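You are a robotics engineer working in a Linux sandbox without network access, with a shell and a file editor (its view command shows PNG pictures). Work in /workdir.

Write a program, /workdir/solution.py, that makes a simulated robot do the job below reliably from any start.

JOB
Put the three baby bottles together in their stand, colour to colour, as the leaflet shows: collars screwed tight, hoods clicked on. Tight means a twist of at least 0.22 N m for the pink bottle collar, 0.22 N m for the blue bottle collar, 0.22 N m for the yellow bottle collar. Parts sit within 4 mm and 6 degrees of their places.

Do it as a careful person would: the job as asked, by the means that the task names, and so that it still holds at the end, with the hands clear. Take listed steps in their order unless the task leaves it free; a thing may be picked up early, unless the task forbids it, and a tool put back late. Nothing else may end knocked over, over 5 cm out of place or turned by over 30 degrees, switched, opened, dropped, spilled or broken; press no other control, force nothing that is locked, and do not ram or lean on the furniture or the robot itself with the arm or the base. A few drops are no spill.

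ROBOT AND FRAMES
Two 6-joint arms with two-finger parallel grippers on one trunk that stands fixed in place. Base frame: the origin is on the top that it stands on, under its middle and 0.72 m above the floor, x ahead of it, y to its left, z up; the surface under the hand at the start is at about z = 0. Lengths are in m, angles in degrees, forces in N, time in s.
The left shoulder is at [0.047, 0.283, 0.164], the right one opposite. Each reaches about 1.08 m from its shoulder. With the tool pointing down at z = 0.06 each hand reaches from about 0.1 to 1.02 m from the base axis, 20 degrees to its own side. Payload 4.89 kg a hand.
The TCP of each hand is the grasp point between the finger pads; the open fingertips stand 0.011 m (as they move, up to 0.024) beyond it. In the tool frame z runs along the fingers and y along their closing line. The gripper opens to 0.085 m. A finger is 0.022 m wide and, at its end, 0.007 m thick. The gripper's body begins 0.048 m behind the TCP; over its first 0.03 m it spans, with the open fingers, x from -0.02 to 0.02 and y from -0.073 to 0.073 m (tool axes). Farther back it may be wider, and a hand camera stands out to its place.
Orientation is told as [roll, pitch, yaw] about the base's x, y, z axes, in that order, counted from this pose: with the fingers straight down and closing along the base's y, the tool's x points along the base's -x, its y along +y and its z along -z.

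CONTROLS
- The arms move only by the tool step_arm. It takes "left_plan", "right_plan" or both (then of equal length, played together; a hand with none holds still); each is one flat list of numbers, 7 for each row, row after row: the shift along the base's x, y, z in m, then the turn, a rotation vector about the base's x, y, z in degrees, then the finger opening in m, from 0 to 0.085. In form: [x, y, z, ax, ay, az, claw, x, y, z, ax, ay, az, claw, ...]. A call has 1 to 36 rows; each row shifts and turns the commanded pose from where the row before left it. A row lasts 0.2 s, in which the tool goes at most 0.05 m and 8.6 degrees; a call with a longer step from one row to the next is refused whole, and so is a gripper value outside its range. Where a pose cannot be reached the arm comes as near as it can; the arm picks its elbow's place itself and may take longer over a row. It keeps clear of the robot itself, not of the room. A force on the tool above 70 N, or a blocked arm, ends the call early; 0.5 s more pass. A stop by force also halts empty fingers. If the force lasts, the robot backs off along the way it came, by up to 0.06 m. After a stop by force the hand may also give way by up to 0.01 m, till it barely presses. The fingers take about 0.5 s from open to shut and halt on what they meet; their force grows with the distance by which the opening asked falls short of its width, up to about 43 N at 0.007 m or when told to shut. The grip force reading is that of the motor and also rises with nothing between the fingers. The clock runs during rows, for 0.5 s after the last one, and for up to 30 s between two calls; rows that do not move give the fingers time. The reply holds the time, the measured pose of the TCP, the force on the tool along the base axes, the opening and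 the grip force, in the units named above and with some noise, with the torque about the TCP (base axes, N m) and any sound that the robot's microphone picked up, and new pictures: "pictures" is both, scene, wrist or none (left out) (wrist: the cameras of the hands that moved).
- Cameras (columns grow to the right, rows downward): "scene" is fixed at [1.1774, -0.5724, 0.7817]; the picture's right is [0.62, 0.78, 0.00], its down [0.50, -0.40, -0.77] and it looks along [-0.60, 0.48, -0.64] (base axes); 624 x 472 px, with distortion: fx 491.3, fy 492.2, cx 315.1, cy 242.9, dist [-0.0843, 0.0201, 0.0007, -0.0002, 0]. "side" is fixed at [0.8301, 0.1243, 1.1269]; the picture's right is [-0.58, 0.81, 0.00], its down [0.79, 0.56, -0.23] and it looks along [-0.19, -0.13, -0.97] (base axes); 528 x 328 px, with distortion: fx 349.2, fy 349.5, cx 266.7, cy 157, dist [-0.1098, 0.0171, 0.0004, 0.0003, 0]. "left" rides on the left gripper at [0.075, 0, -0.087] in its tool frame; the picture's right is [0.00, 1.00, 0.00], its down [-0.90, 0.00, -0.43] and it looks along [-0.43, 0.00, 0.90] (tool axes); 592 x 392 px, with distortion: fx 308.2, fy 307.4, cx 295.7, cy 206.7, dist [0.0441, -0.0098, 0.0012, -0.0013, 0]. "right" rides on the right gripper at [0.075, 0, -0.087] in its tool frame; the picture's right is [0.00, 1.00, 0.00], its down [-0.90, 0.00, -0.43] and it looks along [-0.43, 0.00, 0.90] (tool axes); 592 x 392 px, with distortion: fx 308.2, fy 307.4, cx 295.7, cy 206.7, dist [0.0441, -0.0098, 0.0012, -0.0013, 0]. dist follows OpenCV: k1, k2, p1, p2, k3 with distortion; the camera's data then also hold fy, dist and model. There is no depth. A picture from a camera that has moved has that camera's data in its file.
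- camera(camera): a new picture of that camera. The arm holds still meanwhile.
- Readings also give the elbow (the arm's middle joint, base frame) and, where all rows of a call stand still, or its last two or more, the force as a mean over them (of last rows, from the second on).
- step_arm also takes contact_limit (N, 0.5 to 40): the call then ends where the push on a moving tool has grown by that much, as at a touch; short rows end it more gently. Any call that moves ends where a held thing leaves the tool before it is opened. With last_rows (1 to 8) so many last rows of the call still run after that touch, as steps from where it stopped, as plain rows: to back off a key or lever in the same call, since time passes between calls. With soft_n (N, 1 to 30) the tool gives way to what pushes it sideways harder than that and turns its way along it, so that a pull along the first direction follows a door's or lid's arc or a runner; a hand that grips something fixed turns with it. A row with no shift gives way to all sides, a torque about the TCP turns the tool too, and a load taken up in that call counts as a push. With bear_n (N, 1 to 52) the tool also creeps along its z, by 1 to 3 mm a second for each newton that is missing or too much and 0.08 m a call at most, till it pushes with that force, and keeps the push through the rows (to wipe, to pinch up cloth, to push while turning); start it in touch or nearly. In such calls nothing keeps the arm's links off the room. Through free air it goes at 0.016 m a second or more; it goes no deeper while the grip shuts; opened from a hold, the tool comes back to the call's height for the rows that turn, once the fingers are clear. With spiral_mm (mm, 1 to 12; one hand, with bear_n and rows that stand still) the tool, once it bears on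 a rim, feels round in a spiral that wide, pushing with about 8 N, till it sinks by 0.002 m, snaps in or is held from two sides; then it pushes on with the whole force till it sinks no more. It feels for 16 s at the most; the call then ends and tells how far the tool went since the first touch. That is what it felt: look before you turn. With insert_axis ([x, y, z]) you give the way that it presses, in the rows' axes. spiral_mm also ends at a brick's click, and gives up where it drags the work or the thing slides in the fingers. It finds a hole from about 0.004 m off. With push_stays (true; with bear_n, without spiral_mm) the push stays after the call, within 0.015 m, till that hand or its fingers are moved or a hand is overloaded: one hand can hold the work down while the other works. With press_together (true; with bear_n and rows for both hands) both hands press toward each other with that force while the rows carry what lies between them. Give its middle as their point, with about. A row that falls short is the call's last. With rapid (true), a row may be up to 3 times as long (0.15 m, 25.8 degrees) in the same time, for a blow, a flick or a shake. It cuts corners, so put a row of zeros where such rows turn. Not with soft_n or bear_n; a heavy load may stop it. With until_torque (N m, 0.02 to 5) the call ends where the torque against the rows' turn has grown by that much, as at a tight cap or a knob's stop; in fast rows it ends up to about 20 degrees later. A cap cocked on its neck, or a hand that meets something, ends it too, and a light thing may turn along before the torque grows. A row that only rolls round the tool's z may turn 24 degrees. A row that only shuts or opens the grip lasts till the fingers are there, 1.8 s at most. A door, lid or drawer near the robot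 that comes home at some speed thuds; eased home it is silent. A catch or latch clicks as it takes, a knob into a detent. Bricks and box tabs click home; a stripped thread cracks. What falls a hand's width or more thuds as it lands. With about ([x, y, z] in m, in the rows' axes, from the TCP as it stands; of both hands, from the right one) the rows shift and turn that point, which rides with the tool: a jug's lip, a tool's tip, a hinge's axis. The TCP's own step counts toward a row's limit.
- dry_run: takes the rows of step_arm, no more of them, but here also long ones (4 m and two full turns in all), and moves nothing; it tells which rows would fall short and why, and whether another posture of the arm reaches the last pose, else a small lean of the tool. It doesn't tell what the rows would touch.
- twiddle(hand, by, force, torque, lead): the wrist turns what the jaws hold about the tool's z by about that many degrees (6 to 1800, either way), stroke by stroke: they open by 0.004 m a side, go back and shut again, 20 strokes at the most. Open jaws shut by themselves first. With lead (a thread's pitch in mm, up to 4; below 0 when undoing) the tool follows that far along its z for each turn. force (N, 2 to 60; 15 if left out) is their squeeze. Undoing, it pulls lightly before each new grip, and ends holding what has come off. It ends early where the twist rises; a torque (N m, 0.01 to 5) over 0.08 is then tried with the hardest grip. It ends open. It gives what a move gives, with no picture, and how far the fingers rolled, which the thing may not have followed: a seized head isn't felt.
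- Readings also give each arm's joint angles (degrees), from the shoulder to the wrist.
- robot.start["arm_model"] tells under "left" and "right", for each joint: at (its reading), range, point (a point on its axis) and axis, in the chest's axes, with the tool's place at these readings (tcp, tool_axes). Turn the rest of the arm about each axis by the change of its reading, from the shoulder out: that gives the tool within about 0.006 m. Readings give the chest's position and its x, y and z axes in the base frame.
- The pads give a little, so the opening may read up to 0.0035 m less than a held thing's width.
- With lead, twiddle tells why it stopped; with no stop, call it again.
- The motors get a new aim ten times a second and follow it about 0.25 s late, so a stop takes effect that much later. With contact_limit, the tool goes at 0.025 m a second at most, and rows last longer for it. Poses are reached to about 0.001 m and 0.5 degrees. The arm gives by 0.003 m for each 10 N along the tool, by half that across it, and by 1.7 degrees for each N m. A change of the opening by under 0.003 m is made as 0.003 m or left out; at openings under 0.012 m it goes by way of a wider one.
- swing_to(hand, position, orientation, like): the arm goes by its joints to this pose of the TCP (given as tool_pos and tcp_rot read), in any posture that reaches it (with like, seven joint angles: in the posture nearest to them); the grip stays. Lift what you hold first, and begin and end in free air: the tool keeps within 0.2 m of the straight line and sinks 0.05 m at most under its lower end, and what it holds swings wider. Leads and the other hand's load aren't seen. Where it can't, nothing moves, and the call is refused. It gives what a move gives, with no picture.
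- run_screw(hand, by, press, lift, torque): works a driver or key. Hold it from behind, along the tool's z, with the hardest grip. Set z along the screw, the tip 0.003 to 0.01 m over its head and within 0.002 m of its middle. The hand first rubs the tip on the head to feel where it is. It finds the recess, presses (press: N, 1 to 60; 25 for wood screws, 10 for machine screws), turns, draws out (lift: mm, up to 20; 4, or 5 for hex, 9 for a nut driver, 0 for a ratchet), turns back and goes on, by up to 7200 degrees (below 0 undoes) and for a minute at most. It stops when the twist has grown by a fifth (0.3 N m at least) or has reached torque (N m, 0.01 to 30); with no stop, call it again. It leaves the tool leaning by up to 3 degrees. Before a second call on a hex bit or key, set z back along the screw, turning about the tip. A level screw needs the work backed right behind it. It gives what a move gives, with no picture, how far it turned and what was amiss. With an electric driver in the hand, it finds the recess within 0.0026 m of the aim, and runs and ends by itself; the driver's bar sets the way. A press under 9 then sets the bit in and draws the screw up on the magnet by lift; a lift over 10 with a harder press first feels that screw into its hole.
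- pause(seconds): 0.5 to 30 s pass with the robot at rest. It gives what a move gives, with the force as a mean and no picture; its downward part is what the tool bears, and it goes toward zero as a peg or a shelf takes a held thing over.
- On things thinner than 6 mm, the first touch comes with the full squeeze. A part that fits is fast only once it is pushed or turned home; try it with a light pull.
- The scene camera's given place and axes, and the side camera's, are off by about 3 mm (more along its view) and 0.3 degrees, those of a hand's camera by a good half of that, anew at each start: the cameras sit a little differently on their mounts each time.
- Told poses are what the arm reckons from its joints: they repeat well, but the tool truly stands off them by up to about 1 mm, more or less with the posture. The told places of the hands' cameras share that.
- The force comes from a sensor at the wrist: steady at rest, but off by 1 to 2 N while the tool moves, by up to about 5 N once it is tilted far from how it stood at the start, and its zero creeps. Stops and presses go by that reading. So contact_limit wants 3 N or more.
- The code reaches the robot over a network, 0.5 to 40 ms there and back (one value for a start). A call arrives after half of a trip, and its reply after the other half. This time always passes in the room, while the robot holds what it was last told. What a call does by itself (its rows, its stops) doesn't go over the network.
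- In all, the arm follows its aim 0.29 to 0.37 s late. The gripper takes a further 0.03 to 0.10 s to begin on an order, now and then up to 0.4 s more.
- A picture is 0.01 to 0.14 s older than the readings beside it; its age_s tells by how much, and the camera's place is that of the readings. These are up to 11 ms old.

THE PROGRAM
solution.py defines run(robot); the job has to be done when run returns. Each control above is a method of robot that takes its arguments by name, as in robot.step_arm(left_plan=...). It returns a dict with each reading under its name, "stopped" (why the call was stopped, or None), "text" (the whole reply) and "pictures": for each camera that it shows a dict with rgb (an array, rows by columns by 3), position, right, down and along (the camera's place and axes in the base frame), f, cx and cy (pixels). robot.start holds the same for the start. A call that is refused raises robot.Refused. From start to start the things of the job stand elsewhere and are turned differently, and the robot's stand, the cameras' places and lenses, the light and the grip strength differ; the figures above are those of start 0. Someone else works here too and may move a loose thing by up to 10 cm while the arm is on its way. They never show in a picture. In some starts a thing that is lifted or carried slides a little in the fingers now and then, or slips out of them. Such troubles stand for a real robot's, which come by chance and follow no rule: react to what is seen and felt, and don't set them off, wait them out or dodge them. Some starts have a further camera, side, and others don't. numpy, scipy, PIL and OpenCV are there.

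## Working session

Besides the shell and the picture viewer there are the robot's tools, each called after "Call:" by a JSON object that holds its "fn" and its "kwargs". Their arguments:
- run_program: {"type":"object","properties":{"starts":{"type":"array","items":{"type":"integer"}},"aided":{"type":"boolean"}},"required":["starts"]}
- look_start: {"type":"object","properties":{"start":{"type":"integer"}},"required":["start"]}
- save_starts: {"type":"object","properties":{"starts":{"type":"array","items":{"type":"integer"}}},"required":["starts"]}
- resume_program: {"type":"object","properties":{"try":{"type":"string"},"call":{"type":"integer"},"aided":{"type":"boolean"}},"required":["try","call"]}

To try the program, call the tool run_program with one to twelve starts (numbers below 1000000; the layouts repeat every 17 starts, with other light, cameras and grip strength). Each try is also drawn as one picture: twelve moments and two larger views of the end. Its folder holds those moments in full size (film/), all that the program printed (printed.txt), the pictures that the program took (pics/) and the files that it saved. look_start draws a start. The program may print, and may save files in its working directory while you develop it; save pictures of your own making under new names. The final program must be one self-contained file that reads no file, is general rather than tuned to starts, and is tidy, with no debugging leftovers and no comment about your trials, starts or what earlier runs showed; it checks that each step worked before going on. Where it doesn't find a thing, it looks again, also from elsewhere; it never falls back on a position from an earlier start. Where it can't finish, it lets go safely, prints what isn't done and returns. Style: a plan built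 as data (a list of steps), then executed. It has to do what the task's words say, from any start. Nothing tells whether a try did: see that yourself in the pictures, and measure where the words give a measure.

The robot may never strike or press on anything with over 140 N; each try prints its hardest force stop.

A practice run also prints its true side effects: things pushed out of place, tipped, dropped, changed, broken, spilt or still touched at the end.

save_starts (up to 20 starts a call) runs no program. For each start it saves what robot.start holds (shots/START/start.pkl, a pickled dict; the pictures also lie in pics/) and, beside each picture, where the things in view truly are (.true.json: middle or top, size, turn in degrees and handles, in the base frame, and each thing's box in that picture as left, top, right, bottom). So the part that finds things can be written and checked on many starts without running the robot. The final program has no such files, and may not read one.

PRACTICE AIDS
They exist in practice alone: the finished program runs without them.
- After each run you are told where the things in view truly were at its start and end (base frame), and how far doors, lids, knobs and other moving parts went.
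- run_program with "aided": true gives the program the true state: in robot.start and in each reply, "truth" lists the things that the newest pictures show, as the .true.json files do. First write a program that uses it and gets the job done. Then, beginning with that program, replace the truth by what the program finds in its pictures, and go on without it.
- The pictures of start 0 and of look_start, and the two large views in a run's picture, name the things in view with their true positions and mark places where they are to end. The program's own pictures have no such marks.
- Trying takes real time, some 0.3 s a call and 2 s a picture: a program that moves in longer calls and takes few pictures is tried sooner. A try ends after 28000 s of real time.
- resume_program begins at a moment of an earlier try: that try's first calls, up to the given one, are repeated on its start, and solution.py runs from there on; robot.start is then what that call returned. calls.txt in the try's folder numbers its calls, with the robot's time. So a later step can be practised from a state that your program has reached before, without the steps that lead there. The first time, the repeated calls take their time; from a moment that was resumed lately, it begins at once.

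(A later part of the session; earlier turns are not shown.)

```bash
cd /workdir && cat src/a_head.py src/b_kin.py src/c_shapes.py
```

```text
"""Assemble three baby bottles in their stand, in the order of the leaflet.

The hand cameras survey the table, and known shapes are fitted to the pictures. Every move is
checked against that model of the table. Each part is measured before it is gripped, in the
hand, and again after it has been put in place. Lengths are in metres, angles in degrees.
"""
import itertools
from collections import Counter, namedtuple
from contextlib import suppress
from dataclasses import dataclass, replace
from functools import cached_property

import cv2
import numpy as np
from scipy import ndimage
from scipy.spatial.distance import cdist
from scipy.spatial import Delaunay
from scipy.spatial.transform import Rotation

MM = 1e-3
UP = np.array([0.0, 0.0, 1.0])
TOOL_DOWN = np.diag([-1.0, 1.0, -1.0])
COLOURS = ("pink", "blue", "yellow")


class Trouble(Exception):
    """An attempt went wrong; another one may work."""


class Cramped(Trouble):
    """There is no way to get at something as things stand."""


# ---------------------------------------------------------------------------- geometry

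def unit(v):
    return v / np.maximum(np.linalg.norm(v, axis=-1, keepdims=True), 1e-12)


def dot(a, b):
    return np.sum(a * b, axis=-1)


def norm(v):
    return np.linalg.norm(v, axis=-1)


def turn(rotation_vector):
    return Rotation.from_rotvec(rotation_vector, degrees=True).as_matrix()


def heading(angle):
    """Level unit vector at this angle from the base's x."""
    a = np.radians(angle)
    return np.stack([np.cos(a), np.sin(a), 0 * a], axis=-1)


def angle_between(a, b):
    return np.degrees(np.arctan2(norm(np.cross(a, b)), dot(a, b)))


def shortest_turn(a, b):
    """Smallest rotation that takes direction a to direction b."""
    return turn(unit(np.cross(a, b)) * angle_between(a, b))


def frame_around(axis):
    """Rotation matrix whose third column is the axis."""
    x = unit(np.cross(axis, UP if abs(axis[2]) < 0.9 else [0.0, -1.0, 0.0]))
    return np.column_stack([x, np.cross(axis, x), axis])


def tool_axes(yaw, pitch=0.0):
    """Tool orientation; a negative pitch tips the fingers away from the camera's side."""
    return turn(UP * yaw) @ turn([0.0, pitch, 0.0]) @ TOOL_DOWN


@dataclass
class Box:
    centre: np.ndarray
    axes: np.ndarray
    half: np.ndarray

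    def bounds(self):
        return self.centre, norm(self.half)

    def distance(self, points):
        q = np.abs((points - self.centre) @ self.axes) - self.half
        return norm(np.maximum(q, 0)) + np.minimum(q.max(axis=-1), 0)


@dataclass
class Cylinder:
    foot: np.ndarray
    axis: np.ndarray
    radius: float
    height: float

    def bounds(self):
        return self.foot + self.axis * self.height / 2, np.hypot(self.radius, self.height / 2)

    def distance(self, points):
        offset = points - self.foot
        along = offset @ self.axis
        out = np.sqrt(np.maximum(dot(offset, offset) - along ** 2, 0)) - self.radius
        over = np.abs(along - self.height / 2) - self.height / 2
        return (np.hypot(np.maximum(out, 0), np.maximum(over, 0))
                + np.minimum(np.maximum(out, over), 0))


@dataclass
class Capsule:
    start: np.ndarray
    end: np.ndarray
    radius: float

    def bounds(self):
        return (self.start + self.end) / 2, norm(self.end - self.start) / 2 + self.radius

    def distance(self, points):
        span = self.end - self.start
        share = np.clip(dot(points - self.start, span) / (dot(span, span) + 1e-12), 0, 1)
        return norm(points - self.start - share[..., None] * span) - self.radius


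@dataclass
class Spheres:
    centres: np.ndarray
    radii: np.ndarray

    def bounds(self):
        middle = self.centres.mean(axis=0)
        return middle, np.max(norm(self.centres - middle) + self.radii)

    def distance(self, points):
        return (cdist(points, self.centres) - self.radii).min(axis=1)


@dataclass
class Fence:
    """Upright walls round the place of work."""
    low: np.ndarray
    high: np.ndarray

    def bounds(self):
        return np.zeros(3), np.inf

    def distance(self, points):
        return np.minimum(points[..., :2] - self.low, self.high - points[..., :2]).min(axis=-1)


def clearance(centres, radii, obstacles, floor=0.0, horizon=0.04):
    """Least gap of each set of spheres to the floor and the obstacles, up to the horizon."""
    gap = centres[..., 2] - floor
    radii = np.broadcast_to(radii, gap.shape)
    squares = dot(centres, centres)
    for obstacle in obstacles:
        middle, reach = obstacle.bounds()
        near = squares - 2 * (centres @ middle) + middle @ middle < (radii + reach + horizon) ** 2
        if near.any():
            gap[near] = np.minimum(gap[near], obstacle.distance(centres[near]))
    return np.minimum((gap - radii).min(axis=-1), horizon)


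# ---------------------------------------------------------------------------- the robot's shape

FULL_OPEN = 0.085
CAMERA_AT = np.array([0.075, 0.0, -0.087])
BERTHS = (0.03, 0.03, 0.03, 0.02, 0.02, 0.0, 0.0)   # the robot keeps so far from its own links
MAST = (Cylinder(np.array([-0.01, 0.0, 0.0]), UP, 0.06, 0.15),
        Capsule(np.array([-0.01, 0.0, 0.1]), np.array([-0.01, 0.0, 1.0]), 0.04))


def fingertip(width):
    """How far the fingertips stand beyond the TCP at this opening."""
    return 0.0105 + np.sqrt(0.0571 ** 2 - (width / 2 - 0.0049) ** 2) - 0.043


def finger_shapes(width, side):
    """Points on one finger, and spheres along its linkage, as rows of x, y, z, radius."""
    inner, tip = width / 2, fingertip(width)
    pad = [(x, y, tip - back, 0) for back in (0, 0.009, 0.018, 0.028, 0.0375)
           for x in (-0.011, 0, 0.011) for y in (inner, inner + 0.0075)]
    pad += [(x, inner + 0.0135, tip - back, 0) for back in (0.005, 0.016, 0.027, 0.0375)
            for x in (-0.009, 0, 0.009)]
    elbow = (0.056 + 0.07 * width, -0.058 - 0.25 * width)
    chain = np.array([(inner + 0.009, tip - 0.046), (inner + 0.024, tip - 0.046), elbow,
                      (0.035, -0.08)])
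    path = np.vstack([np.linspace(a, b, n, endpoint=False)
                      for a, b, n in zip(chain, chain[1:], (1, 5, 2))])
    links = [(x, y, z, 0.009) for y, z in path for x in (-0.007, 0.007)]
    links += [(x, y, z, 0.007) for y, z in np.linspace(chain[0], (0.015, -0.06), 4)[1:]
              for x in (-0.012, 0.012)]
    return np.array(pad) * [1, side, 1, 1], np.array(links) * [1, side, 1, 1]


def hand_spheres(width):
    """The whole hand in the tool frame, as rows of x, y, z, radius."""
    palm = [(x, y, -0.055, 0.008) for x in (-0.01, 0.01) for y in (-0.014, 0, 0.014)]
    palm += [(0, y, z, 0.017) for y in (-0.024, 0, 0.024) for z in (-0.07, -0.09)]
    collar = [(*(0.027 * heading(a)[:2]), -0.109, 0.014) for a in range(0, 360, 45)]
    camera = [(0.079, 0, -0.096, 0.025), (0.05, 0, -0.113, 0.012),
              (-0.04, 0, -0.088, 0.021), (-0.04, 0, -0.105, 0.021)]
    fingers = [shape for side in (-1, 1) for shape in finger_shapes(width, side)]
    return np.vstack(fingers + [palm, collar, camera])


class Chain:
    """Kinematics of one arm, elbow up. A posture is: heading, lean of the upper arm, bend of
    the elbow, dip of the wrist, swing of the tool and its spin. Postures may be stacked."""

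    LOW = np.array([-150.0, -55.0, 12.0, -95.0, 16.0, -171.0])
    HIGH = np.array([150.0, 100.0, 158.0, 130.0, 164.0, 171.0])
    SPHERES_PER_LINK = (8, 22, 4, 14, 5, 5, 6)
    KNUCKLE = 0.072     # radius of the forearm's thick end

    def __init__(self, model, chest):
        point = np.array(model["point"]) + chest
        across = np.array(model["axis"][1])
        offset = (point - point[0]) @ across
        flat = point - offset[:, None] * across
        tool_z = np.array(model["axis"][6])
        tcp = np.array(model["tcp"]) + chest
        self.base = point[0]
        self.shoulder_offset, self.wrist_offset = offset[1], offset[5]
        self.upper, self.fore = norm(flat[3] - flat[1]), norm(flat[4] - flat[3])
        self.wrist = abs((tcp - point[5]) @ np.array(model["axis"][5]))
        self.hand = abs((tcp - point[5]) @ tool_z)

    def solve(self, position, axes):
        """Postures for tool poses; rows of NaN where a pose is out of reach."""
        tool_x, tool_z = axes[..., 0], axes[..., 2]
        centre = position - self.hand * tool_z - self.base
        with np.errstate(invalid="ignore"):
            head = np.degrees(np.arctan2(centre[..., 1], centre[..., 0])
                              - np.arcsin(self.wrist_offset / norm(centre[..., :2])))
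            ahead, across = heading(head), heading(head + 90)
            link = unit(np.cross(tool_z, across))
            out = dot(centre - self.wrist * link, ahead)
            high = (centre - self.wrist * link)[..., 2]
            bend = np.arccos((out ** 2 + high ** 2 - self.upper ** 2 - self.fore ** 2)
                             / (2 * self.upper * self.fore))
        lean = np.arctan2(out, high) - np.arctan2(self.fore * np.sin(bend),
                                                  self.upper + self.fore * np.cos(bend))
        dip = np.arctan2(-link[..., 2], dot(link, ahead))
        spin = np.arctan2(-dot(tool_x, np.cross(tool_z, link)), -dot(tool_x, link))
        return np.stack([head, np.degrees(lean), np.degrees(bend), np.degrees(dip),
                         angle_between(tool_z, across), np.degrees(spin)], axis=-1)

    def slack(self, posture):
        """Degrees left to the nearest joint limit; negative beyond it or out of reach."""
        pitch = posture[..., 1] + posture[..., 2] - posture[..., 3]
        slack = np.minimum(np.minimum(posture - self.LOW, self.HIGH - posture).min(axis=-1),
                           np.minimum(pitch + 55, 260 - pitch))
        return np.nan_to_num(slack, nan=-1.0)

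    def frames(self, posture):
        """The tool's position and axes, and the links as capsules."""
        head, lean, bend, dip, swing, spin = np.moveaxis(np.radians(posture)[..., None], -2, 0)
        ahead, across = heading(posture[..., 0]), heading(posture[..., 0] + 90)
        elbow = self.base + self.upper * (np.sin(lean) * ahead + np.cos(lean) * UP)
        first = elbow + self.fore * (np.sin(lean + bend) * ahead + np.cos(lean + bend) * UP)
        link = np.cos(dip) * ahead - np.sin(dip) * UP
        second = first + self.wrist_offset * across
        third = second + self.wrist * link
        z = np.cos(swing) * across + np.sin(swing) * np.cross(across, link)
        x = -np.cos(spin) * link - np.sin(spin) * np.cross(z, link)
        side = self.shoulder_offset * across
        links = (Capsule(self.base + 0 * side, self.base + 1.15 * side, 0.06),
                 Capsule(self.base + side, elbow + side, 0.05),
                 Capsule(elbow + 1.15 * side, elbow, 0.064),
                 Capsule(elbow, first, 0.046),
                 Capsule(first - 0.15 * side, second, 0.048),
                 Capsule(second - 0.02 * link, third, 0.048),
                 Capsule(third - 0.02 * z, third + (self.hand - 0.128) * z, 0.044))
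        return third + self.hand * z, np.stack([x, np.cross(z, x), z], axis=-1), links

    def pedestal(self):
        return Cylinder(self.base * [1, 1, 0], UP, 0.078, 0.23)

    def link_spheres(self, links, which):
        links, counts = links[which], self.SPHERES_PER_LINK[which]
        centres = [np.linspace(link.start, link.end, count, axis=-2)
                   for link, count in zip(links, counts)]
        return np.concatenate(centres, axis=-2), np.repeat([link.radius for link in links], counts)

    def upper_clearance(self, links, obstacles):
        """The upper arm's place is known so well that its gap counts several times over."""
        return 4 * (clearance(*self.link_spheres(links, slice(2)), obstacles) - 0.002)

    def clearance(self, posture, spheres, obstacles, floor=0.0):
        """Least gap of the arm, with these spheres on its tool, to the room and to itself."""
        position, axes, links = self.frames(posture)
        hand = position[:, None] + spheres[:, :3] @ np.swapaxes(axes, 1, 2)
        raised = np.maximum(floor, 0.012)       # the links also keep off the boards
        gap = np.min([clearance(hand, spheres[:, 3], [*obstacles, self.pedestal()], floor),
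                      clearance(*self.link_spheres(links, slice(2, None)), obstacles, raised),
                      clearance(links[3].end[:, None], self.KNUCKLE, obstacles, 0.012),
                      self.upper_clearance(links, obstacles)], axis=0)
        bulky = spheres[:, 3] > 0.0085
        for link, berth in zip(links[:2] + links[3:5], (*BERTHS[:2], 0, 0)):
            own = Capsule(link.start[:, None], link.end[:, None], link.radius + berth)
            gap = np.minimum(gap, (own.distance(hand[:, bulky]) - spheres[bulky, 3]).min(axis=1))
        return gap



# ---------------------------------------------------------------------------- the things

# Convex pieces that show one tint together; or the two rims of a band, of which the near side shows.
Outline = namedtuple("Outline", "tint pieces band", defaults=[False])
Grip = namedtuple("Grip", "height depth width opening squeeze penalty")


def round_piece(*profile, centre=(0, 0), step=10.0):
    """Points of a convex solid of revolution, from heights and radii in mm."""
    ring = heading(np.arange(0, 360, step))
    return MM * np.vstack([radius * ring + [*centre, height] for height, radius in profile])


def block_piece(xs, ys, zs):
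    return MM * np.array(list(itertools.product(xs, ys, zs)), float)


@dataclass(eq=False)
class Shape:
    """What is known of one kind of thing. Its origin is the middle of its foot."""
    name: str
    outlines: list              # the tint "own" stands for the thing's colour
    solids: list                # cylinders (from, to, radius) or blocks (ranges), in mm
    grips: tuple = ()           # with which it can be put in place
    spare_grips: tuple = ()     # with which it can only be fetched or held
    lies_at: float = 90.0       # tilt of a part that lies on its side
    seat: float = 0.0           # height of the foot when assembled
    hover: float = 0.0          # height of the foot from which it is lowered
    give: float = 0.0           # share by which it is squashed in a firm grip

    @property
    def height(self):
        return MM * max(solid[1] for solid in self.solids)

    @cached_property
    def points(self):
        return np.vstack([piece for outline in self.outlines for piece in outline.pieces])

    @cached_property
    def middle(self):
        return (self.points.min(axis=0) + self.points.max(axis=0)) / 2


def grips(heights, depth, width, squeeze=0, penalty=0.0):
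    """In mm: heights on the part (of the pads' lowest point; for spare grips, of their middle),
    how deep it lies between the pads, its width there, and the opening asked for to hold it.
    Each grip comes with a wide opening, and with a narrow one for tight places."""
    return tuple(Grip(*(MM * np.array([height, depth, width, width + play, squeeze])),
                      penalty + extra + 0.3 * rank)
                 for rank, height in enumerate(heights) for play, extra in ((18, 0), (8, 1.5)))


BOTTLE = Shape("bottle",
               [Outline("pale", [round_piece((0, 21), (4, 24.5), (70, 24.7), (83, 16.5)),
                                 round_piece((82, 16.5), (98, 16.5))]),
                Outline("own", [round_piece((rim, 25.3), step=5) for rim in (57.5, 69)], True)],
               [(0, 76, 25), (76, 98, 17)],
               grips((46, 28), 10, 50) + grips((85,), 6, 33, penalty=1.0), grips((38, 20), 10, 50),
               seat=0.005, hover=0.037)
VENT = Shape("vent",
             [Outline("teal", [round_piece((0, 3.5), (55, 3.5)),
                               round_piece((55, 10), (57, 11.8), (63, 12.3)),
                               round_piece((63, 16.5), (66, 16.5)),
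                               round_piece((66, 5.3), (78, 5.3), (79, 4.3))])],
             [(0, 54, 4), (54, 63, 12.5), (63, 66, 16.5), (66, 79, 5.5)],
             grips((67.2,), 6, 11), grips((40, 28, 16), 3, 7), lies_at=79, seat=0.039, hover=0.115)
TEAT = Shape("teat",
             [Outline("amber", [round_piece((0, 16.5), (3, 16.5)),
                                round_piece((3, 12.7), (12, 12.7), (22, 5)),
                                round_piece((20, 5), (30, 5.3), (33, 3))])],
             [(0, 3, 16.5), (3, 17, 12.7), (17, 33, 5.3)],
             grips((5,), 6, 25, squeeze=14), grips((1.5,), 5, 33, squeeze=20),
             lies_at=112, seat=0.106, hover=0.132, give=0.3)
COLLAR = Shape("collar",
               [Outline("own", [round_piece((0, 23.5), (1, 24.3), (11, 24.3)),
                                round_piece((11, 21.5), (17, 21.5), (19, 20))]),
                Outline("dark", [round_piece((18.5, 13.3))])],
               [(0, 11, 24.5), (11, 19, 21.5)],
               grips((2.5,), 6, 48.5) + grips((12,), 5, 43, penalty=2.0), grips((6,), 6, 48.5),
               seat=0.0975, hover=0.148)
HOOD = Shape("hood",
             [Outline("own", [round_piece((0, 24.8), (6.5, 24.8), (39, 23.2), (42, 21))]),
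              Outline("own", [round_piece((rim, 24.8), step=5) for rim in (0, 6.5)], True)],
             [(0, 42, 25)],
             grips((12,), 8, 48, squeeze=43), grips((16,), 8, 48, squeeze=43),
             seat=0.105, hover=0.148)
ON_HOOD = Grip(HOOD.height, 0.0, 0.02, 0.02, 0.02, 0.0)     # the fingertips on top of a hood
THREAD = 0.005          # how far a collar sinks as it is screwed on


def raised(shape, tint):
    """The first outline and the solids of a part, as they lie on an assembled bottle."""
    rise = shape.seat - BOTTLE.seat - THREAD * (shape is COLLAR)
    return (Outline(tint, [piece + rise * UP for piece in shape.outlines[0].pieces]),
            [(low + rise / MM, high + rise / MM, radius) for low, high, radius in shape.solids])


CLOSED = Shape("closed bottle",
               [Outline("pale", BOTTLE.outlines[0].pieces[:1]), BOTTLE.outlines[1],
                raised(COLLAR, "own")[0], Outline("amber", raised(TEAT, "")[0].pieces[1:])],
               BOTTLE.solids + raised(COLLAR, "")[1] + raised(TEAT, "")[1][1:],
               grips((90,), 6, 48.5) + grips((46,), 10, 50, penalty=0.5), BOTTLE.spare_grips,
               seat=BOTTLE.seat, hover=BOTTLE.hover)

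SOCKETS = {"pink": (-85, 6), "blue": (0, 6), "yellow": (85, 6)}
STAND = Shape("stand",
              [Outline("pale", [block_piece((-127.5, 127.5), (-42.5, 42.5), (0, 22))]),
               Outline("dark", [round_piece((22, 26.3), centre=c) for c in SOCKETS.values()]),
               *(Outline(colour, [block_piece((x - 18, x + 18), (-38, -26), (22,))])
                 for colour, (x, _) in SOCKETS.items())],
              [((-127.5, 127.5), (-42.5, 42.5), (0, 22))])
LEAFLET_LEAN = 58.0
LEAFLET = Shape("leaflet", [Outline("pale", [block_piece((-210, 210), (0, 297), (0,))])],
                [((-212, 212), (0, 299), (-6, 1)), ((-200, 200), (0, 120), (-110, 0))])
BOARD = Shape("board", [Outline("light", [block_piece((-139, 139), (-121, 121), (10,))])],
              [((-141, 141), (-123, 123), (-10, 10))])
POST = Shape("post", [Outline("dark", [round_piece((34, 4.5))])], [(0, 34, 11.5)])


@dataclass(eq=False)
class Thing:
    shape: Shape
    colour: str
    position: np.ndarray
    axes: np.ndarray
    support: float = 0.0        # how much of its outline the last pictures showed
    pinch: tuple = (0, 0, 0)    # the line along which fingers squeeze it, in its own frame

    def __str__(self):
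        return f"{self.colour or ''} {self.shape.name}".strip()

    @property
    def axis(self):
        return self.axes[:, 2]

    @property
    def centre(self):
        return self.place(self.shape.middle)

    @property
    def lowest(self):
        return self.place(self.shape.points)[:, 2].min()

    @property
    def tilt(self):
        return angle_between(self.axis, UP)

    def place(self, points):
        return self.position + points @ self.axes.T

    def outlines(self):
        """In the base frame. A hole looks dark only close over the table."""
        squash = np.eye(3) - self.shape.give * np.outer(self.pinch, self.pinch)
        return [Outline(self.colour if tint == "own" else tint,
                        [self.place(piece @ squash) for piece in pieces], band)
                for tint, pieces, band in self.shape.outlines
                if tint != "dark" or self.position[2] < 0.05]

    def carried(self, position, axes):
        """A copy of a thing that is given in a frame with this pose."""
        return replace(self, position=position + axes @ self.position, axes=axes @ self.axes)

    def seen_from(self, position, axes):
        """A copy that is given in a frame with this pose."""
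        return self.carried(-position @ axes, axes.T)

    def become(self, fitted):
        self.position, self.axes, self.support = fitted.position, fitted.axes, fitted.support

    def moved(self, shift, rotation=np.eye(3)):
        """A copy, turned about its centre and shifted."""
        centre = self.centre
        return replace(self, position=centre + shift + rotation @ (self.position - centre),
                       axes=rotation @ self.axes)

    def obstacles(self):
        solids = [MM * np.array(solid) for solid in self.shape.solids]
        return [Box(self.place(s.mean(axis=1)), self.axes, np.ptp(s, axis=1) / 2) if s.ndim == 2
                else Cylinder(self.position + s[0] * self.axis, self.axis, s[2], s[1] - s[0])
                for s in solids]

    def spheres(self):
        """A round part as rows of x, y, z, radius."""
        rows = []
        for low, high, radius in MM * np.array(self.shape.solids):
            size = min(radius, max((high - low) / 2, 0.003))
            ring = (radius - size) * heading(np.arange(0, 360, 30.0 if radius > size else 360))
            for height in np.linspace(low + size, high - size, int((high - low) / size)):
                rows += [(*point, 1.05 * size) for point in self.place(ring + height * UP)]
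        return np.array(rows)
```

```bash
cd /workdir && cat src/d_vision.py src/f_find.py
```

```text
# ---------------------------------------------------------------------------- pictures

# A tint is a stretch in the plane of log(red / green), log(green / blue): its weak end, its
# strong end, and its breadth.
TINTS = {"wood": ((0.22, 0.28), (0.33, 0.47), 0.0), "pale": ((0.1, 0.1), (-0.03, -0.03), 0.0),
         "pink": ((0.48, -0.1), (1.15, -0.1), 0.14), "blue": ((-0.16, -0.2), (-0.9, -0.6), 0.02),
         "yellow": ((0.19, 0.62), (0.28, 1.7), 0.0), "teal": ((-0.45, 0.16), (-1.2, 0.2), 0.14),
         "amber": ((0.45, 0.95), (0.58, 2.3), 0.0)}
TABLE_CHROMA = np.array([0.24, 0.31])
TABLE = np.array([[-0.1, -0.69], [0.9, 0.69]])      # where things are sought
RAY_STEPS = 0.004 * np.arange(1, 13)[:, None] ** 1.35
Edges = namedtuple("Edges", "points normals offsets strength likeness span blur")


def chroma(rgb):
    logs = np.log(rgb + 8)
    return logs[..., :2] - logs[..., 1:]


def unlikeness(rgb, tint, weakest=0.0):
    """How far colours are from a tint, leaving out this share of its weak end."""
    if tint in ("dark", "light"):
        return (0.6 if tint == "dark" else -1.0) * np.log(rgb.min(axis=-1) + 20)
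    weak, strong = np.array(TINTS[tint][:2], np.float32)
    offset, span = chroma(rgb) - weak, strong - weak
    share = np.clip(offset @ span / (span @ span), weakest, 1)
    return np.maximum(norm(offset - share[..., None] * span) - TINTS[tint][2], 0)


def glare(inner, outer):
    """Glare turns yellow to the tint of wood; then only its brightness tells it apart."""
    return (0.8 * np.clip((inner[..., 0] - 225) / 20, 0, 1)
            * np.clip((inner[..., 1] - outer[..., 1]) / 25, 0, 1))


class View:
    """One picture, with the pixels that the robot covers masked."""

    def __init__(self, picture, mount):
        self.mount = mount      # shift and turn from the camera's told pose to its true one
        self.told_position = np.array(picture["position"])
        self.told_axes = Rotation.from_matrix(
            np.column_stack([picture["right"], picture["down"], picture["along"]])).as_matrix()
        self.focal = np.array([picture["f"], picture.get("fy", picture["f"])])
        self.middle = np.array([picture["cx"], picture["cy"]])
        self.distortion = picture.get("dist", np.zeros(5))
        self.rgb = self.balanced(cv2.GaussianBlur(picture["rgb"].astype(np.float32), (0, 0), 0.6))
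        self.hidden_from = np.full(self.rgb.shape[:2], np.inf, np.float32)      # a depth
        self.screens = []       # boxes that hide what lies behind them
        self.follow_mount()

    @staticmethod
    def balanced(rgb):
        """Take out the colour cast, going by the wood of the table."""
        seen, wood = chroma(rgb[::4, ::4]).reshape(-1, 2), TABLE_CHROMA
        for radius in (0.14, 0.1, 0.07):
            near = seen[norm(seen - wood) < radius]
            if len(near) > 0.05 * len(seen):
                wood = np.median(near, axis=0)
        red, blue = wood - TABLE_CHROMA
        return (rgb + 8) * np.exp([-red, 0, blue]).astype(np.float32) - 7.99

    def follow_mount(self):
        self.position = self.told_position + self.told_axes @ self.mount[:3]
        self.axes = self.told_axes @ turn(self.mount[3:])

    def local(self, points):
        return (points - self.position) @ self.axes

    def project(self, points):
        local = self.local(points)
        x, y = np.moveaxis(local[..., :2] / np.maximum(local[..., 2:], 0.005), -1, 0)
        k1, k2, p1, p2, k3 = self.distortion
        r = np.minimum(x * x + y * y, 2.0)
        gain = 1 + r * (k1 + r * (k2 + r * k3)) + 2 * (p1 * np.clip(y, -2, 2)
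                                                       + p2 * np.clip(x, -2, 2))
        return np.stack([x * gain + p2 * r, y * gain + p1 * r], -1) * self.focal + self.middle

    def hide(self, points, radii=0.0):
        """Mask what lies behind the convex hull of these points or spheres."""
        depth = self.local(points)[:, 2]
        radii = np.broadcast_to(radii, depth.shape)
        ahead = depth > radii + 0.008
        if ahead.any():
            ring = heading(np.arange(0, 360, 30.0))
            rays = unit(points[ahead] - self.position)
            across = unit(np.cross(rays, self.axes[:, 1]))
            rims = points[ahead, None] + radii[ahead, None, None] * 1.05 * (
                ring[:, :1] * across[:, None] + ring[:, 1:2] * np.cross(rays, across)[:, None])
            hull = cv2.convexHull(self.project(rims).reshape(-1, 2).round().astype(np.int32))
            mask = cv2.fillConvexPoly(np.zeros(self.hidden_from.shape, np.uint8), hull, 1)
            np.minimum(self.hidden_from, np.min(depth - radii), out=self.hidden_from,
                       where=cv2.polylines(mask, [hull], True, 1, 4) > 0)

    def sees(self, points, pixels):
        height, width = self.hidden_from.shape
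        column, row = np.moveaxis(pixels.round().astype(int), -1, 0)
        seen = (column > 1) & (column < width - 2) & (row > 1) & (row < height - 2)
        seen[seen] = self.hidden_from[row[seen], column[seen]] > self.local(points[seen])[:, 2]
        for screen in self.screens:
            eye = (self.position - screen.centre) @ screen.axes
            ends = (points - screen.centre) @ screen.axes
            share = eye[2] / (eye[2] - ends[..., 2] + 1e-9)
            through = eye[:2] + share[..., None] * (ends[..., :2] - eye[:2])
            seen &= ~((share > 0) & (share < 0.93) & (np.abs(through) < screen.half[:2]).all(-1))
        return seen

    def sample(self, pixels, image=None):
        return cv2.remap(self.rgb if image is None else image, pixels.astype(np.float32), None,
                         cv2.INTER_LINEAR, borderMode=cv2.BORDER_REPLICATE)

    def evidence(self):
        """For each tint, how surely each pixel shows it."""
        weights = np.exp(-(np.array([unlikeness(self.rgb, tint) for tint in TINTS]) / 0.12) ** 2)
        brightness = self.rgb.max(axis=-1)
        shares = dict(zip(TINTS, weights / (weights.sum(axis=0) + 1e-4)
                          * np.clip(brightness / 25 - 1, 0, 1)))
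        wood, patch = shares["wood"] + 1e-3, (41, 41)
        relative = brightness * cv2.blur(wood, patch) / cv2.blur(wood * (brightness + 1), patch)
        return {**shares, "dark": np.clip(2.2 - 3 * relative, 0, 1),
                "light": wood * np.clip(5 * (relative - 1), -1, 1)}

    def flatten(self, points):
        """Places in a picture without distortion."""
        local = self.local(points)
        return self.focal * local[..., :2] / np.maximum(local[..., 2:], 0.02)

    def hull(self, piece):
        """The corners of a convex piece's outline, in space and in the picture, and its sides."""
        flat = self.flatten(piece)
        order = cv2.convexHull(flat.astype(np.float32), returnPoints=False)[:, 0]
        order = np.append(order, order[0])
        sides = np.diff(flat[order], axis=0)
        return piece[order], flat[order[:-1]], norm(sides), unit(sides[:, ::-1] * [1, -1])

    def trace_piece(self, piece):
        corners, _, lengths, outward = self.hull(piece)
        marks = np.append(0, np.cumsum(lengths))
        along = np.arange(0, marks[-1], max(2.5, marks[-1] / 150))
        side = np.searchsorted(marks, along, side="right") - 1
        share = ((along - marks[side]) / lengths[side])[:, None]
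        return corners[side] + share * (corners[side + 1] - corners[side]), outward[side]

    def trace_band(self, rims):
        facing = dot(unit(rims - rims.mean(axis=1, keepdims=True)), unit(self.position - rims))
        flat = self.flatten(rims)
        normals = unit(np.roll(flat, 1, axis=1) - np.roll(flat, -1, axis=1))[..., ::-1] * [1, -1]
        widths = dot(normals, flat - flat[::-1])
        shows = (facing > 0.05) & (np.abs(widths) > 2)
        return rims[shows], (normals * np.sign(widths)[..., None])[shows]

    def trace(self, outline, alike=()):
        """Points along an outline, with their normals in the picture. It does not show against
        its own pieces, or against others that are alike in tint."""
        if outline.band:
            points, normals = self.trace_band(np.array(outline.pieces))
        else:
            points, normals = map(np.vstack, zip(*map(self.trace_piece, outline.pieces)))
            alike = [*outline.pieces, *alike]
        beyond = self.flatten(points) + 1.5 * normals
        shows = np.full(len(points), self.local(np.vstack(outline.pieces))[:, 2].min() > 0.02)
        for _, corners, _, outward in map(self.hull, alike):
            shows &= (beyond @ outward.T > dot(corners, outward)).any(axis=1)
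        return points[shows], normals[shows]

    def edges(self, outline, reach, solids, alike):
        """For the points of an outline that these solids do not hide: how many pixels farther
        out the edge of its tint lies, within this reach (m), and how distinct that edge is."""
        points, normals = self.trace(outline, alike)
        pixels = self.project(points)
        seen = self.sees(points, pixels)
        if solids and seen.any():
            rays = points[:, None] + RAY_STEPS * unit(self.position - points)[:, None]
            seen &= clearance(rays, 0.0, solids, floor=-1.0, horizon=0.0) > -0.001
        if seen.sum() < 4:
            return None
        points, normals, pixels = points[seen], normals[seen], pixels[seen]
        scale = self.focal[0] / np.median(self.local(points)[:, 2])
        span = int(np.clip(reach * scale, 2, 24))
        steps = np.arange(-span - 3, span + 4)
        rgb = self.sample(pixels[:, None] + steps[:, None] * normals[:, None])
        unlike = unlikeness(rgb, outline.tint, weakest=0.35)
        contrast = np.maximum(np.clip((unlike[:, 4:] - unlike[:, :-4]) / 0.2, 0, 1),
                              shine := glare(rgb[:, :-4], rgb[:, 4:]) * (outline.tint == "yellow"))
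        slope = norm(rgb[:, 3:-1] - rgb[:, 1:-3])
        merit = contrast * np.sqrt(slope) * np.exp(-0.5 * (steps[2:-2] / (span + 1)) ** 2)
        rows, best = np.arange(len(points)), 1 + merit[:, 1:-1].argmax(axis=1)
        before, peak, after = ((contrast * slope)[rows, best + k] for k in (-1, 0, 1))
        nudge = 0.5 * (after - before) / np.maximum(2 * peak - before - after, 1e-3)
        likeness = (np.clip(2 - unlikeness(rgb[rows, best], outline.tint) / 0.14, 0, 1)
                    if outline.tint in TINTS else np.ones(len(rows)))
        return Edges(points, normals, steps[2 + best] + np.clip(nudge, -1, 1), contrast[rows, best],
                     np.maximum(likeness, shine[rows, best]), span, max(MM * scale, 1.0))


class Volume:
    """The tints that several views agree on, in a grid of points over the table."""

    def __init__(self, views, step, levels, low=TABLE[0], high=TABLE[1]):
        self.step, self.levels, self.low = step, np.asarray(levels), np.asarray(low)
        grid = np.stack(np.meshgrid(*(np.arange(a, b, step) for a, b in zip(low, high)), [0],
                                    indexing="ij"), axis=-1)[:, :, 0].astype(np.float32)
        self.counts = np.zeros((len(levels), *grid.shape[:2]), np.float32)
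        self.shares = {tint: self.counts.copy() for tint in (*TINTS, "dark", "light")}
        for view in views:
            evidence = view.evidence()
            for level, height in enumerate(levels):
                points = grid + height * UP
                pixels = view.project(points)
                seen = view.sees(points, pixels)
                self.counts[level] += seen
                for tint, image in evidence.items():
                    self.shares[tint][level] += seen * view.sample(pixels, image)
        for share in self.shares.values():
            share /= self.counts + 0.5

    def on_table(self, place):
        """Whether this place was seen more than once, and with wood all round it."""
        ring = place[:2] + 0.055 * heading(np.arange(0, 360, 15.0))[:, :2]
        cells = np.clip(np.round((ring - self.low) / self.step).astype(int), 0,
                        np.array(self.counts.shape[1:]) - 1)
        return (self.shares["wood"][0][tuple(cells.T)].mean() > 0.36
                and self.counts[0][tuple(cells.T)].mean() > 1.3)

    def score(self, marks):
        """How well marks (tint, weight, points) fit when shifted to each place of the grid."""
        total = np.zeros(self.counts.shape[1:], np.float32)
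        rows, columns = total.shape
        for tint, weight, points in marks:
            levels = np.abs(points[:, 2:] - self.levels).argmin(axis=1)
            for level, (i, j) in zip(levels, np.round(points[:, :2] / self.step).astype(int)):
                total[max(-i, 0):rows - max(i, 0), max(-j, 0):columns - max(j, 0)] += (
                    self.shares[tint][level, max(i, 0):rows + min(i, 0),
                                      max(j, 0):columns + min(j, 0)] * (weight / len(points)))
        return total

    def search(self, things, marks_of, apart, least):
        """Good places for any of these poses of a thing, best first."""
        scores = np.array([self.score(marks_of(thing)) for thing in things])
        best = scores.max(axis=0)
        peaks = np.argwhere((best == ndimage.maximum_filter(best, int(2 * apart / self.step) + 1))
                            & (best > least))
        peaks = sorted(peaks, key=lambda peak: -best[tuple(peak)])[:30]
        return [replace(things[scores[:, i, j].argmax()], support=best[i, j])
                .moved([*(self.low + self.step * np.array([i, j])), 0]) for i, j in peaks]


# ---------------------------------------------------------------------------- fitting shapes

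# How far a pose may be from its guess: along, then about, the three axes of a frame.
Leeway = namedtuple("Leeway", "spread frame", defaults=[np.eye(3)])
FREE = Leeway((0.03, 0.03, 0.012, 25, 25, 25))
LEVEL = Leeway((0.03, 0.03, 0.0003, 0.1, 0.1, 15))
STACKED = Leeway((0.002, 0.002, 0.0003, 0.1, 0.1, 0.1))
LEANING = Leeway((0.03, 0.03, 0.002, 0.5, 0.5, 15))
MOUNT_SPREAD = np.array([0.003, 0.003, 0.003, 0.3, 0.3, 0.3])
VIEW_SPREAD = 0.0007
CLOSE = (0.004, 0.003, 0.002, 0.0015)       # how far edges are sought, round by round
NARROW = (0.008, 0.006, 0.004, 0.002, 0.0015)
WIDE = (0.015, 0.011, 0.008, 0.006, 0.004, 0.003, 0.002, 0.0015)


def pose_error(thing, guess, frame):
    spin = Rotation.from_matrix(thing.axes @ guess.axes.T).as_rotvec(degrees=True)
    return np.append((thing.centre - guess.centre) @ frame, spin @ frame)


def edge_slopes(view, edges, centre, frame):
    """How the edges' offsets change with a thing's shift and turn, and with the view's mount."""
    local = view.local(edges.points)
    pull = edges.normals * view.focal / local[:, 2:]
    pull = np.column_stack([pull, -dot(pull, local[:, :2]) / local[:, 2]])
    push = pull @ view.axes.T
    pose = np.hstack([push @ frame, np.radians(np.cross(edges.points - centre, push)) @ frame])
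    return pose, push, -np.hstack([pull, np.radians(np.cross(local, pull))])


def support_of(hits, outlines):
    """The share of points that lie on an edge; each of a thing's outlines has to show."""
    counts = np.bincount(outlines)
    shares = (np.bincount(outlines, hits) + 1) / (counts + 2)
    return np.prod(shares ** (counts / max(len(hits), 1))) * len(hits) / (len(hits) + 8)


def fit(guesses, leeways, views, reaches=NARROW, among=(), calibrate=False):
    """Move things till their outlines lie on the edges in the views. They may hide each other,
    or be hidden by the things they are among. Each view may be off by a little of its own;
    with calibrate, the mount that the views share is fitted as well."""
    things = list(guesses)
    first_view, size = 6 * len(things), 6 * len(things) + 3 * len(views) + 6
    spreads = np.concatenate([*(leeway.spread for leeway in leeways),
                              [VIEW_SPREAD] * 3 * len(views),
                              MOUNT_SPREAD * (1 if calibrate else 1e-4)])
    shifts = np.zeros((len(views), 3))
    for reach in reaches:
        columns = []
        for t, thing in enumerate(things):
            others = [other for other in (*things, *among) if other is not thing]
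            solids = [solid for other in others for solid in other.obstacles()]
            backdrop = [outline for other in others for outline in other.outlines()]
            for (v, view), (o, outline) in itertools.product(enumerate(views),
                                                             enumerate(thing.outlines())):
                alike = [piece for tint, pieces, band in backdrop for piece in pieces
                         if tint == outline.tint and not band]
                edges = view.edges(outline._replace(pieces=[p + shifts[v] for p in outline.pieces]),
                                   reach, solids, alike)
                if edges is not None:
                    rows, own = np.zeros((len(edges.points), size)), first_view + 3 * v
                    rows[:, 6 * t:6 * t + 6], rows[:, own:own + 3], rows[:, -6:] = edge_slopes(
                        view, edges, thing.centre, leeways[t].frame)
                    columns.append((rows * spreads, *np.broadcast_arrays(*edges[2:], t, o)))
        if not columns:
            return [replace(thing, support=0.0) for thing in guesses]
        slopes, gaps, strength, likeness, spans, blur, owners, outlines = map(np.concatenate,
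                                                                              zip(*columns))
        errors = np.concatenate([*(pose_error(thing, guess, leeway.frame) for thing, guess, leeway
                                   in zip(things, guesses, leeways)), shifts.ravel(),
                                 views[0].mount * calibrate])
        change = np.zeros(size)
        for tolerance in (0.6, 0.4, 0.25, 0.25):
            misfit = (gaps - slopes @ change) / np.maximum(tolerance * spans, 0.7)
            trust = strength * (0.3 + 0.7 * likeness) / (blur * (1 + misfit ** 2)) ** 2
            change = np.linalg.solve(slopes.T @ (trust[:, None] * slopes) + np.eye(size),
                                     slopes.T @ (trust * gaps) - errors / spreads)
        hits = strength * likeness * np.exp(-0.5 * ((gaps - slopes @ change) / blur) ** 2)
        change *= spreads
        things = [replace(thing.moved(leeway.frame @ step[:3], turn(leeway.frame @ step[3:])),
                          support=support_of(hits[owners == t], outlines[owners == t]))
                  for t, (thing, leeway, step)
                  in enumerate(zip(things, leeways, change[:first_view].reshape(-1, 6)))]
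        shifts += change[first_view:-6].reshape(-1, 3)
        if calibrate:
            views[0].mount += change[-6:]
            for view in views:
                view.follow_mount()
    return things


def refit(thing, views, leeway=FREE, **options):
    return fit([thing], [leeway], views, **options)[0]


def settle(thing, views, leeway=FREE, reaches=NARROW, among=()):
    """Refit a thing, but move it far or change its tilt only where the pictures call for that."""
    steady = leeway._replace(spread=(*leeway.spread[:3], 0.1, 0.1, 0.1))
    fits = [(refit(thing, views, freedom, reaches=search, among=among), doubt)
            for freedom, search, doubt in ((steady, CLOSE, 0.0), (steady, reaches, 0.03),
                                           (leeway, CLOSE, 0.06), (leeway, reaches, 0.08))]
    return max(fits, key=lambda pair: pair[0].support - pair[1])[0]

# ---------------------------------------------------------------------------- finding things

BELIEVABLE = 0.27       # least support for a thing to count as seen
PART_LEVELS = np.arange(0.009, 0.11, 0.007)


def grid_points(xs, ys, z):
    return block_piece(xs, ys, (z,))


def find_leaflet(views):
    inside = grid_points(np.linspace(-190, 190, 8), np.linspace(20, 280, 6), 0)
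    outside = np.vstack([grid_points((-240, 240), np.linspace(20, 280, 6), 0),
                         grid_points(np.linspace(-190, 190, 8), (-25, 325), 0)])
    poses = [Thing(LEAFLET, "", 0.005 * UP, turn(yaw * UP) @ turn([LEAFLET_LEAN, 0, 0]))
             for yaw in range(0, 360, 5)]
    volume = Volume(views, 0.01, np.arange(-0.02, 0.3, 0.02), (-0.3, -0.9), (1.0, 0.9))
    guesses = volume.search(poses, lambda pose: [("pale", 1, pose.place(inside)),
                                                 ("pale", -1, pose.place(outside))], 0.05, 0.15)[:3]
    fits = [refit(guess, views, LEANING, reaches=(0.03, 0.02, 0.012, 0.008, 0.005))
            for guess in guesses]
    return max(zip(guesses, fits), key=lambda pair: pair[0].support + pair[1].support,
               default=(None, None))[1]


def find_stand(views):
    inside = grid_points((-120, -45, 45, 120), (-30, 0, 30), 22)
    outside = grid_points(np.linspace(-120, 120, 6), (-58, 58), 22)

    def marks(pose):
        return [("pale", 1, pose.place(inside)), ("pale", -1, pose.place(outside)),
                *((colour, 0.5, pose.place(np.vstack([grid_points((x - 8, x + 8), (y,), 5),
                                                      grid_points((x - 10, x + 10), (-32,), 22)])))
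                  for colour, (x, y) in SOCKETS.items())]

    poses = [Thing(STAND, "", np.zeros(3), turn(yaw * UP)) for yaw in range(0, 360, 4)]
    guesses = Volume(views, 0.005, (0.005, 0.022)).search(poses, marks, 0.05, 0.8)
    return refit(guesses[0], views, LEVEL, reaches=WIDE[:-2]) if guesses else None


def nearest_views(thing, views, count=6):
    """The closest views that have the thing's middle in sight."""
    centre = thing.centre[None]
    views = [view for view in views
             if view.local(centre)[0, 2] > 0.05 and view.sees(centre, view.project(centre))[0]]
    return sorted(views, key=lambda view: norm(view.position - centre))[:count]


def overlap(a, b):
    """How deep a part reaches into another thing."""
    spheres = a.spheres()
    return -clearance(spheres[:, :3], spheres[:, 3], b.obstacles(), floor=-1.0)


def find_boards(volume, views):
    def rim(x, y):
        return np.vstack([grid_points((-x, x), np.linspace(-y, y, 12), 10),
                          grid_points(np.linspace(-x, x, 12), (-y, y), 10)])

    poses = [Thing(BOARD, "", np.zeros(3), turn(yaw * UP)) for yaw in range(0, 180, 2)]
    guesses = volume.search(poses, lambda pose: [("light", 1, pose.place(rim(133, 115))),
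                                                 ("light", -1, pose.place(rim(144, 126)))],
                            0.2, 0.2)
    return [refit(guess, nearest_views(guess, views), LEVEL) for guess in guesses[:2]]


def find_posts(volume, parts, boards):
    """Posts are told by their dark holes in a ring of wood, or by a vent that stands in them."""
    pose = Thing(POST, "", 0.01 * UP, np.eye(3))
    ring = round_piece((34, 8.5))[::4]
    guesses = volume.search([pose], lambda _: [("dark", 1, pose.place(0.034 * UP[None])),
                                               ("dark", -1, pose.place(ring)),
                                               ("wood", 0.5, pose.place(ring))], 0.02, 0.8)
    guesses[:0] = [pose.moved(part.position * [1, 1, 0]) for part in parts
                   if part.shape is VENT and part.tilt < 10]
    return [guess for guess in guesses
            if any(board.obstacles()[0].distance(guess.position) < 0.002 for board in boards)]


def resting_poses(shape, colour):
    """Upright, on its side in any direction, and upside down."""
    def rest(yaw, tilt):
        thing = Thing(shape, colour, np.zeros(3), turn(yaw * UP) @ turn([0, tilt, 0]))
        return thing.moved([*-thing.centre[:2], 0.005 - thing.lowest])

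    return [rest(0, 0)], [rest(yaw, shape.lies_at) for yaw in range(0, 360, 12)], [rest(0, 180)]


def part_marks(pose):
    """Its tint within it, and none of that beside it."""
    ring = heading(np.arange(0, 360, 45.0))
    inside, beside = [], []
    for low, high, radius in MM * np.array(pose.shape.solids):
        for height in np.linspace(low, high, int((high - low) / 0.015) + 3)[1:-1]:
            inside.append(height * UP + (0.7 * radius * ring if radius > 0.01 else ring[:1] * 0))
            beside.append(height * UP + (radius + 0.012) * ring[np.abs(ring @ pose.axes[2]) < 0.5])
    tint = pose.outlines()[0].tint
    marks = [(tint, 1, pose.place(np.vstack(inside))), (tint, -0.5, pose.place(np.vstack(beside)))]
    if pose.shape is BOTTLE:
        marks.append((pose.colour, 1.5, pose.place(0.061 * UP + 0.024 * ring)))
    return marks


def merit(part):
    """How believable a fitted part is: well seen, resting on something, and rather upright."""
    floating = (8 * max(part.lowest - 0.014, 0) + 20 * max(part.lowest - 0.026, 0)
                + 20 * max(-0.004 - part.lowest, 0))
    return part.support - floating - 0.02 * part.tilt / 90


def find_parts(volume, views, wanted, fixed, earlier):
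    """The most believable set of the wanted parts, each given as a shape and a colour, from
    earlier candidates and from what the views show between the fixed things."""
    def free(part, others):
        return all(overlap(part, other) < 0.008 for other in others)

    fixed = [thing for thing in fixed if thing.shape not in (BOARD, POST)]
    candidates, found, wanted = list(earlier), [], list(wanted)
    for extra in (2, 6):        # the second round digs deeper for what is still missing
        for shape, colour in dict.fromkeys(wanted):
            for poses in resting_poses(shape, colour):
                guesses = [guess for guess in volume.search(poses, part_marks, 0.02, 0.15)
                           if volume.on_table(guess.centre)
                           and free(guess.moved(0.012 * UP), fixed + found)]
                candidates += [refit(guess, nearest_views(guess, views), reaches=WIDE)
                               for guess in guesses[:extra + wanted.count((shape, colour))]]
        for part in sorted(candidates, key=lambda part: -merit(part) - 0.04 * (part in earlier)):
            kind = part.shape, part.colour
            if merit(part) > BELIEVABLE and kind in wanted and free(part, fixed + found):
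                wanted.remove(kind)
                found.append(part)
    return found


def grounded(part, boards):
    """A part, raised out of the table or a board if its fit has sunk into one."""
    points = part.place(part.shape.points)
    inland = clearance(points[:, None] * [1, 1, 0], 0.0,
                       [board.obstacles()[0] for board in boards], floor=-1.0) < -0.006
    return part.moved(max((0.01 * inland - points[:, 2]).max(), 0) * UP)
```

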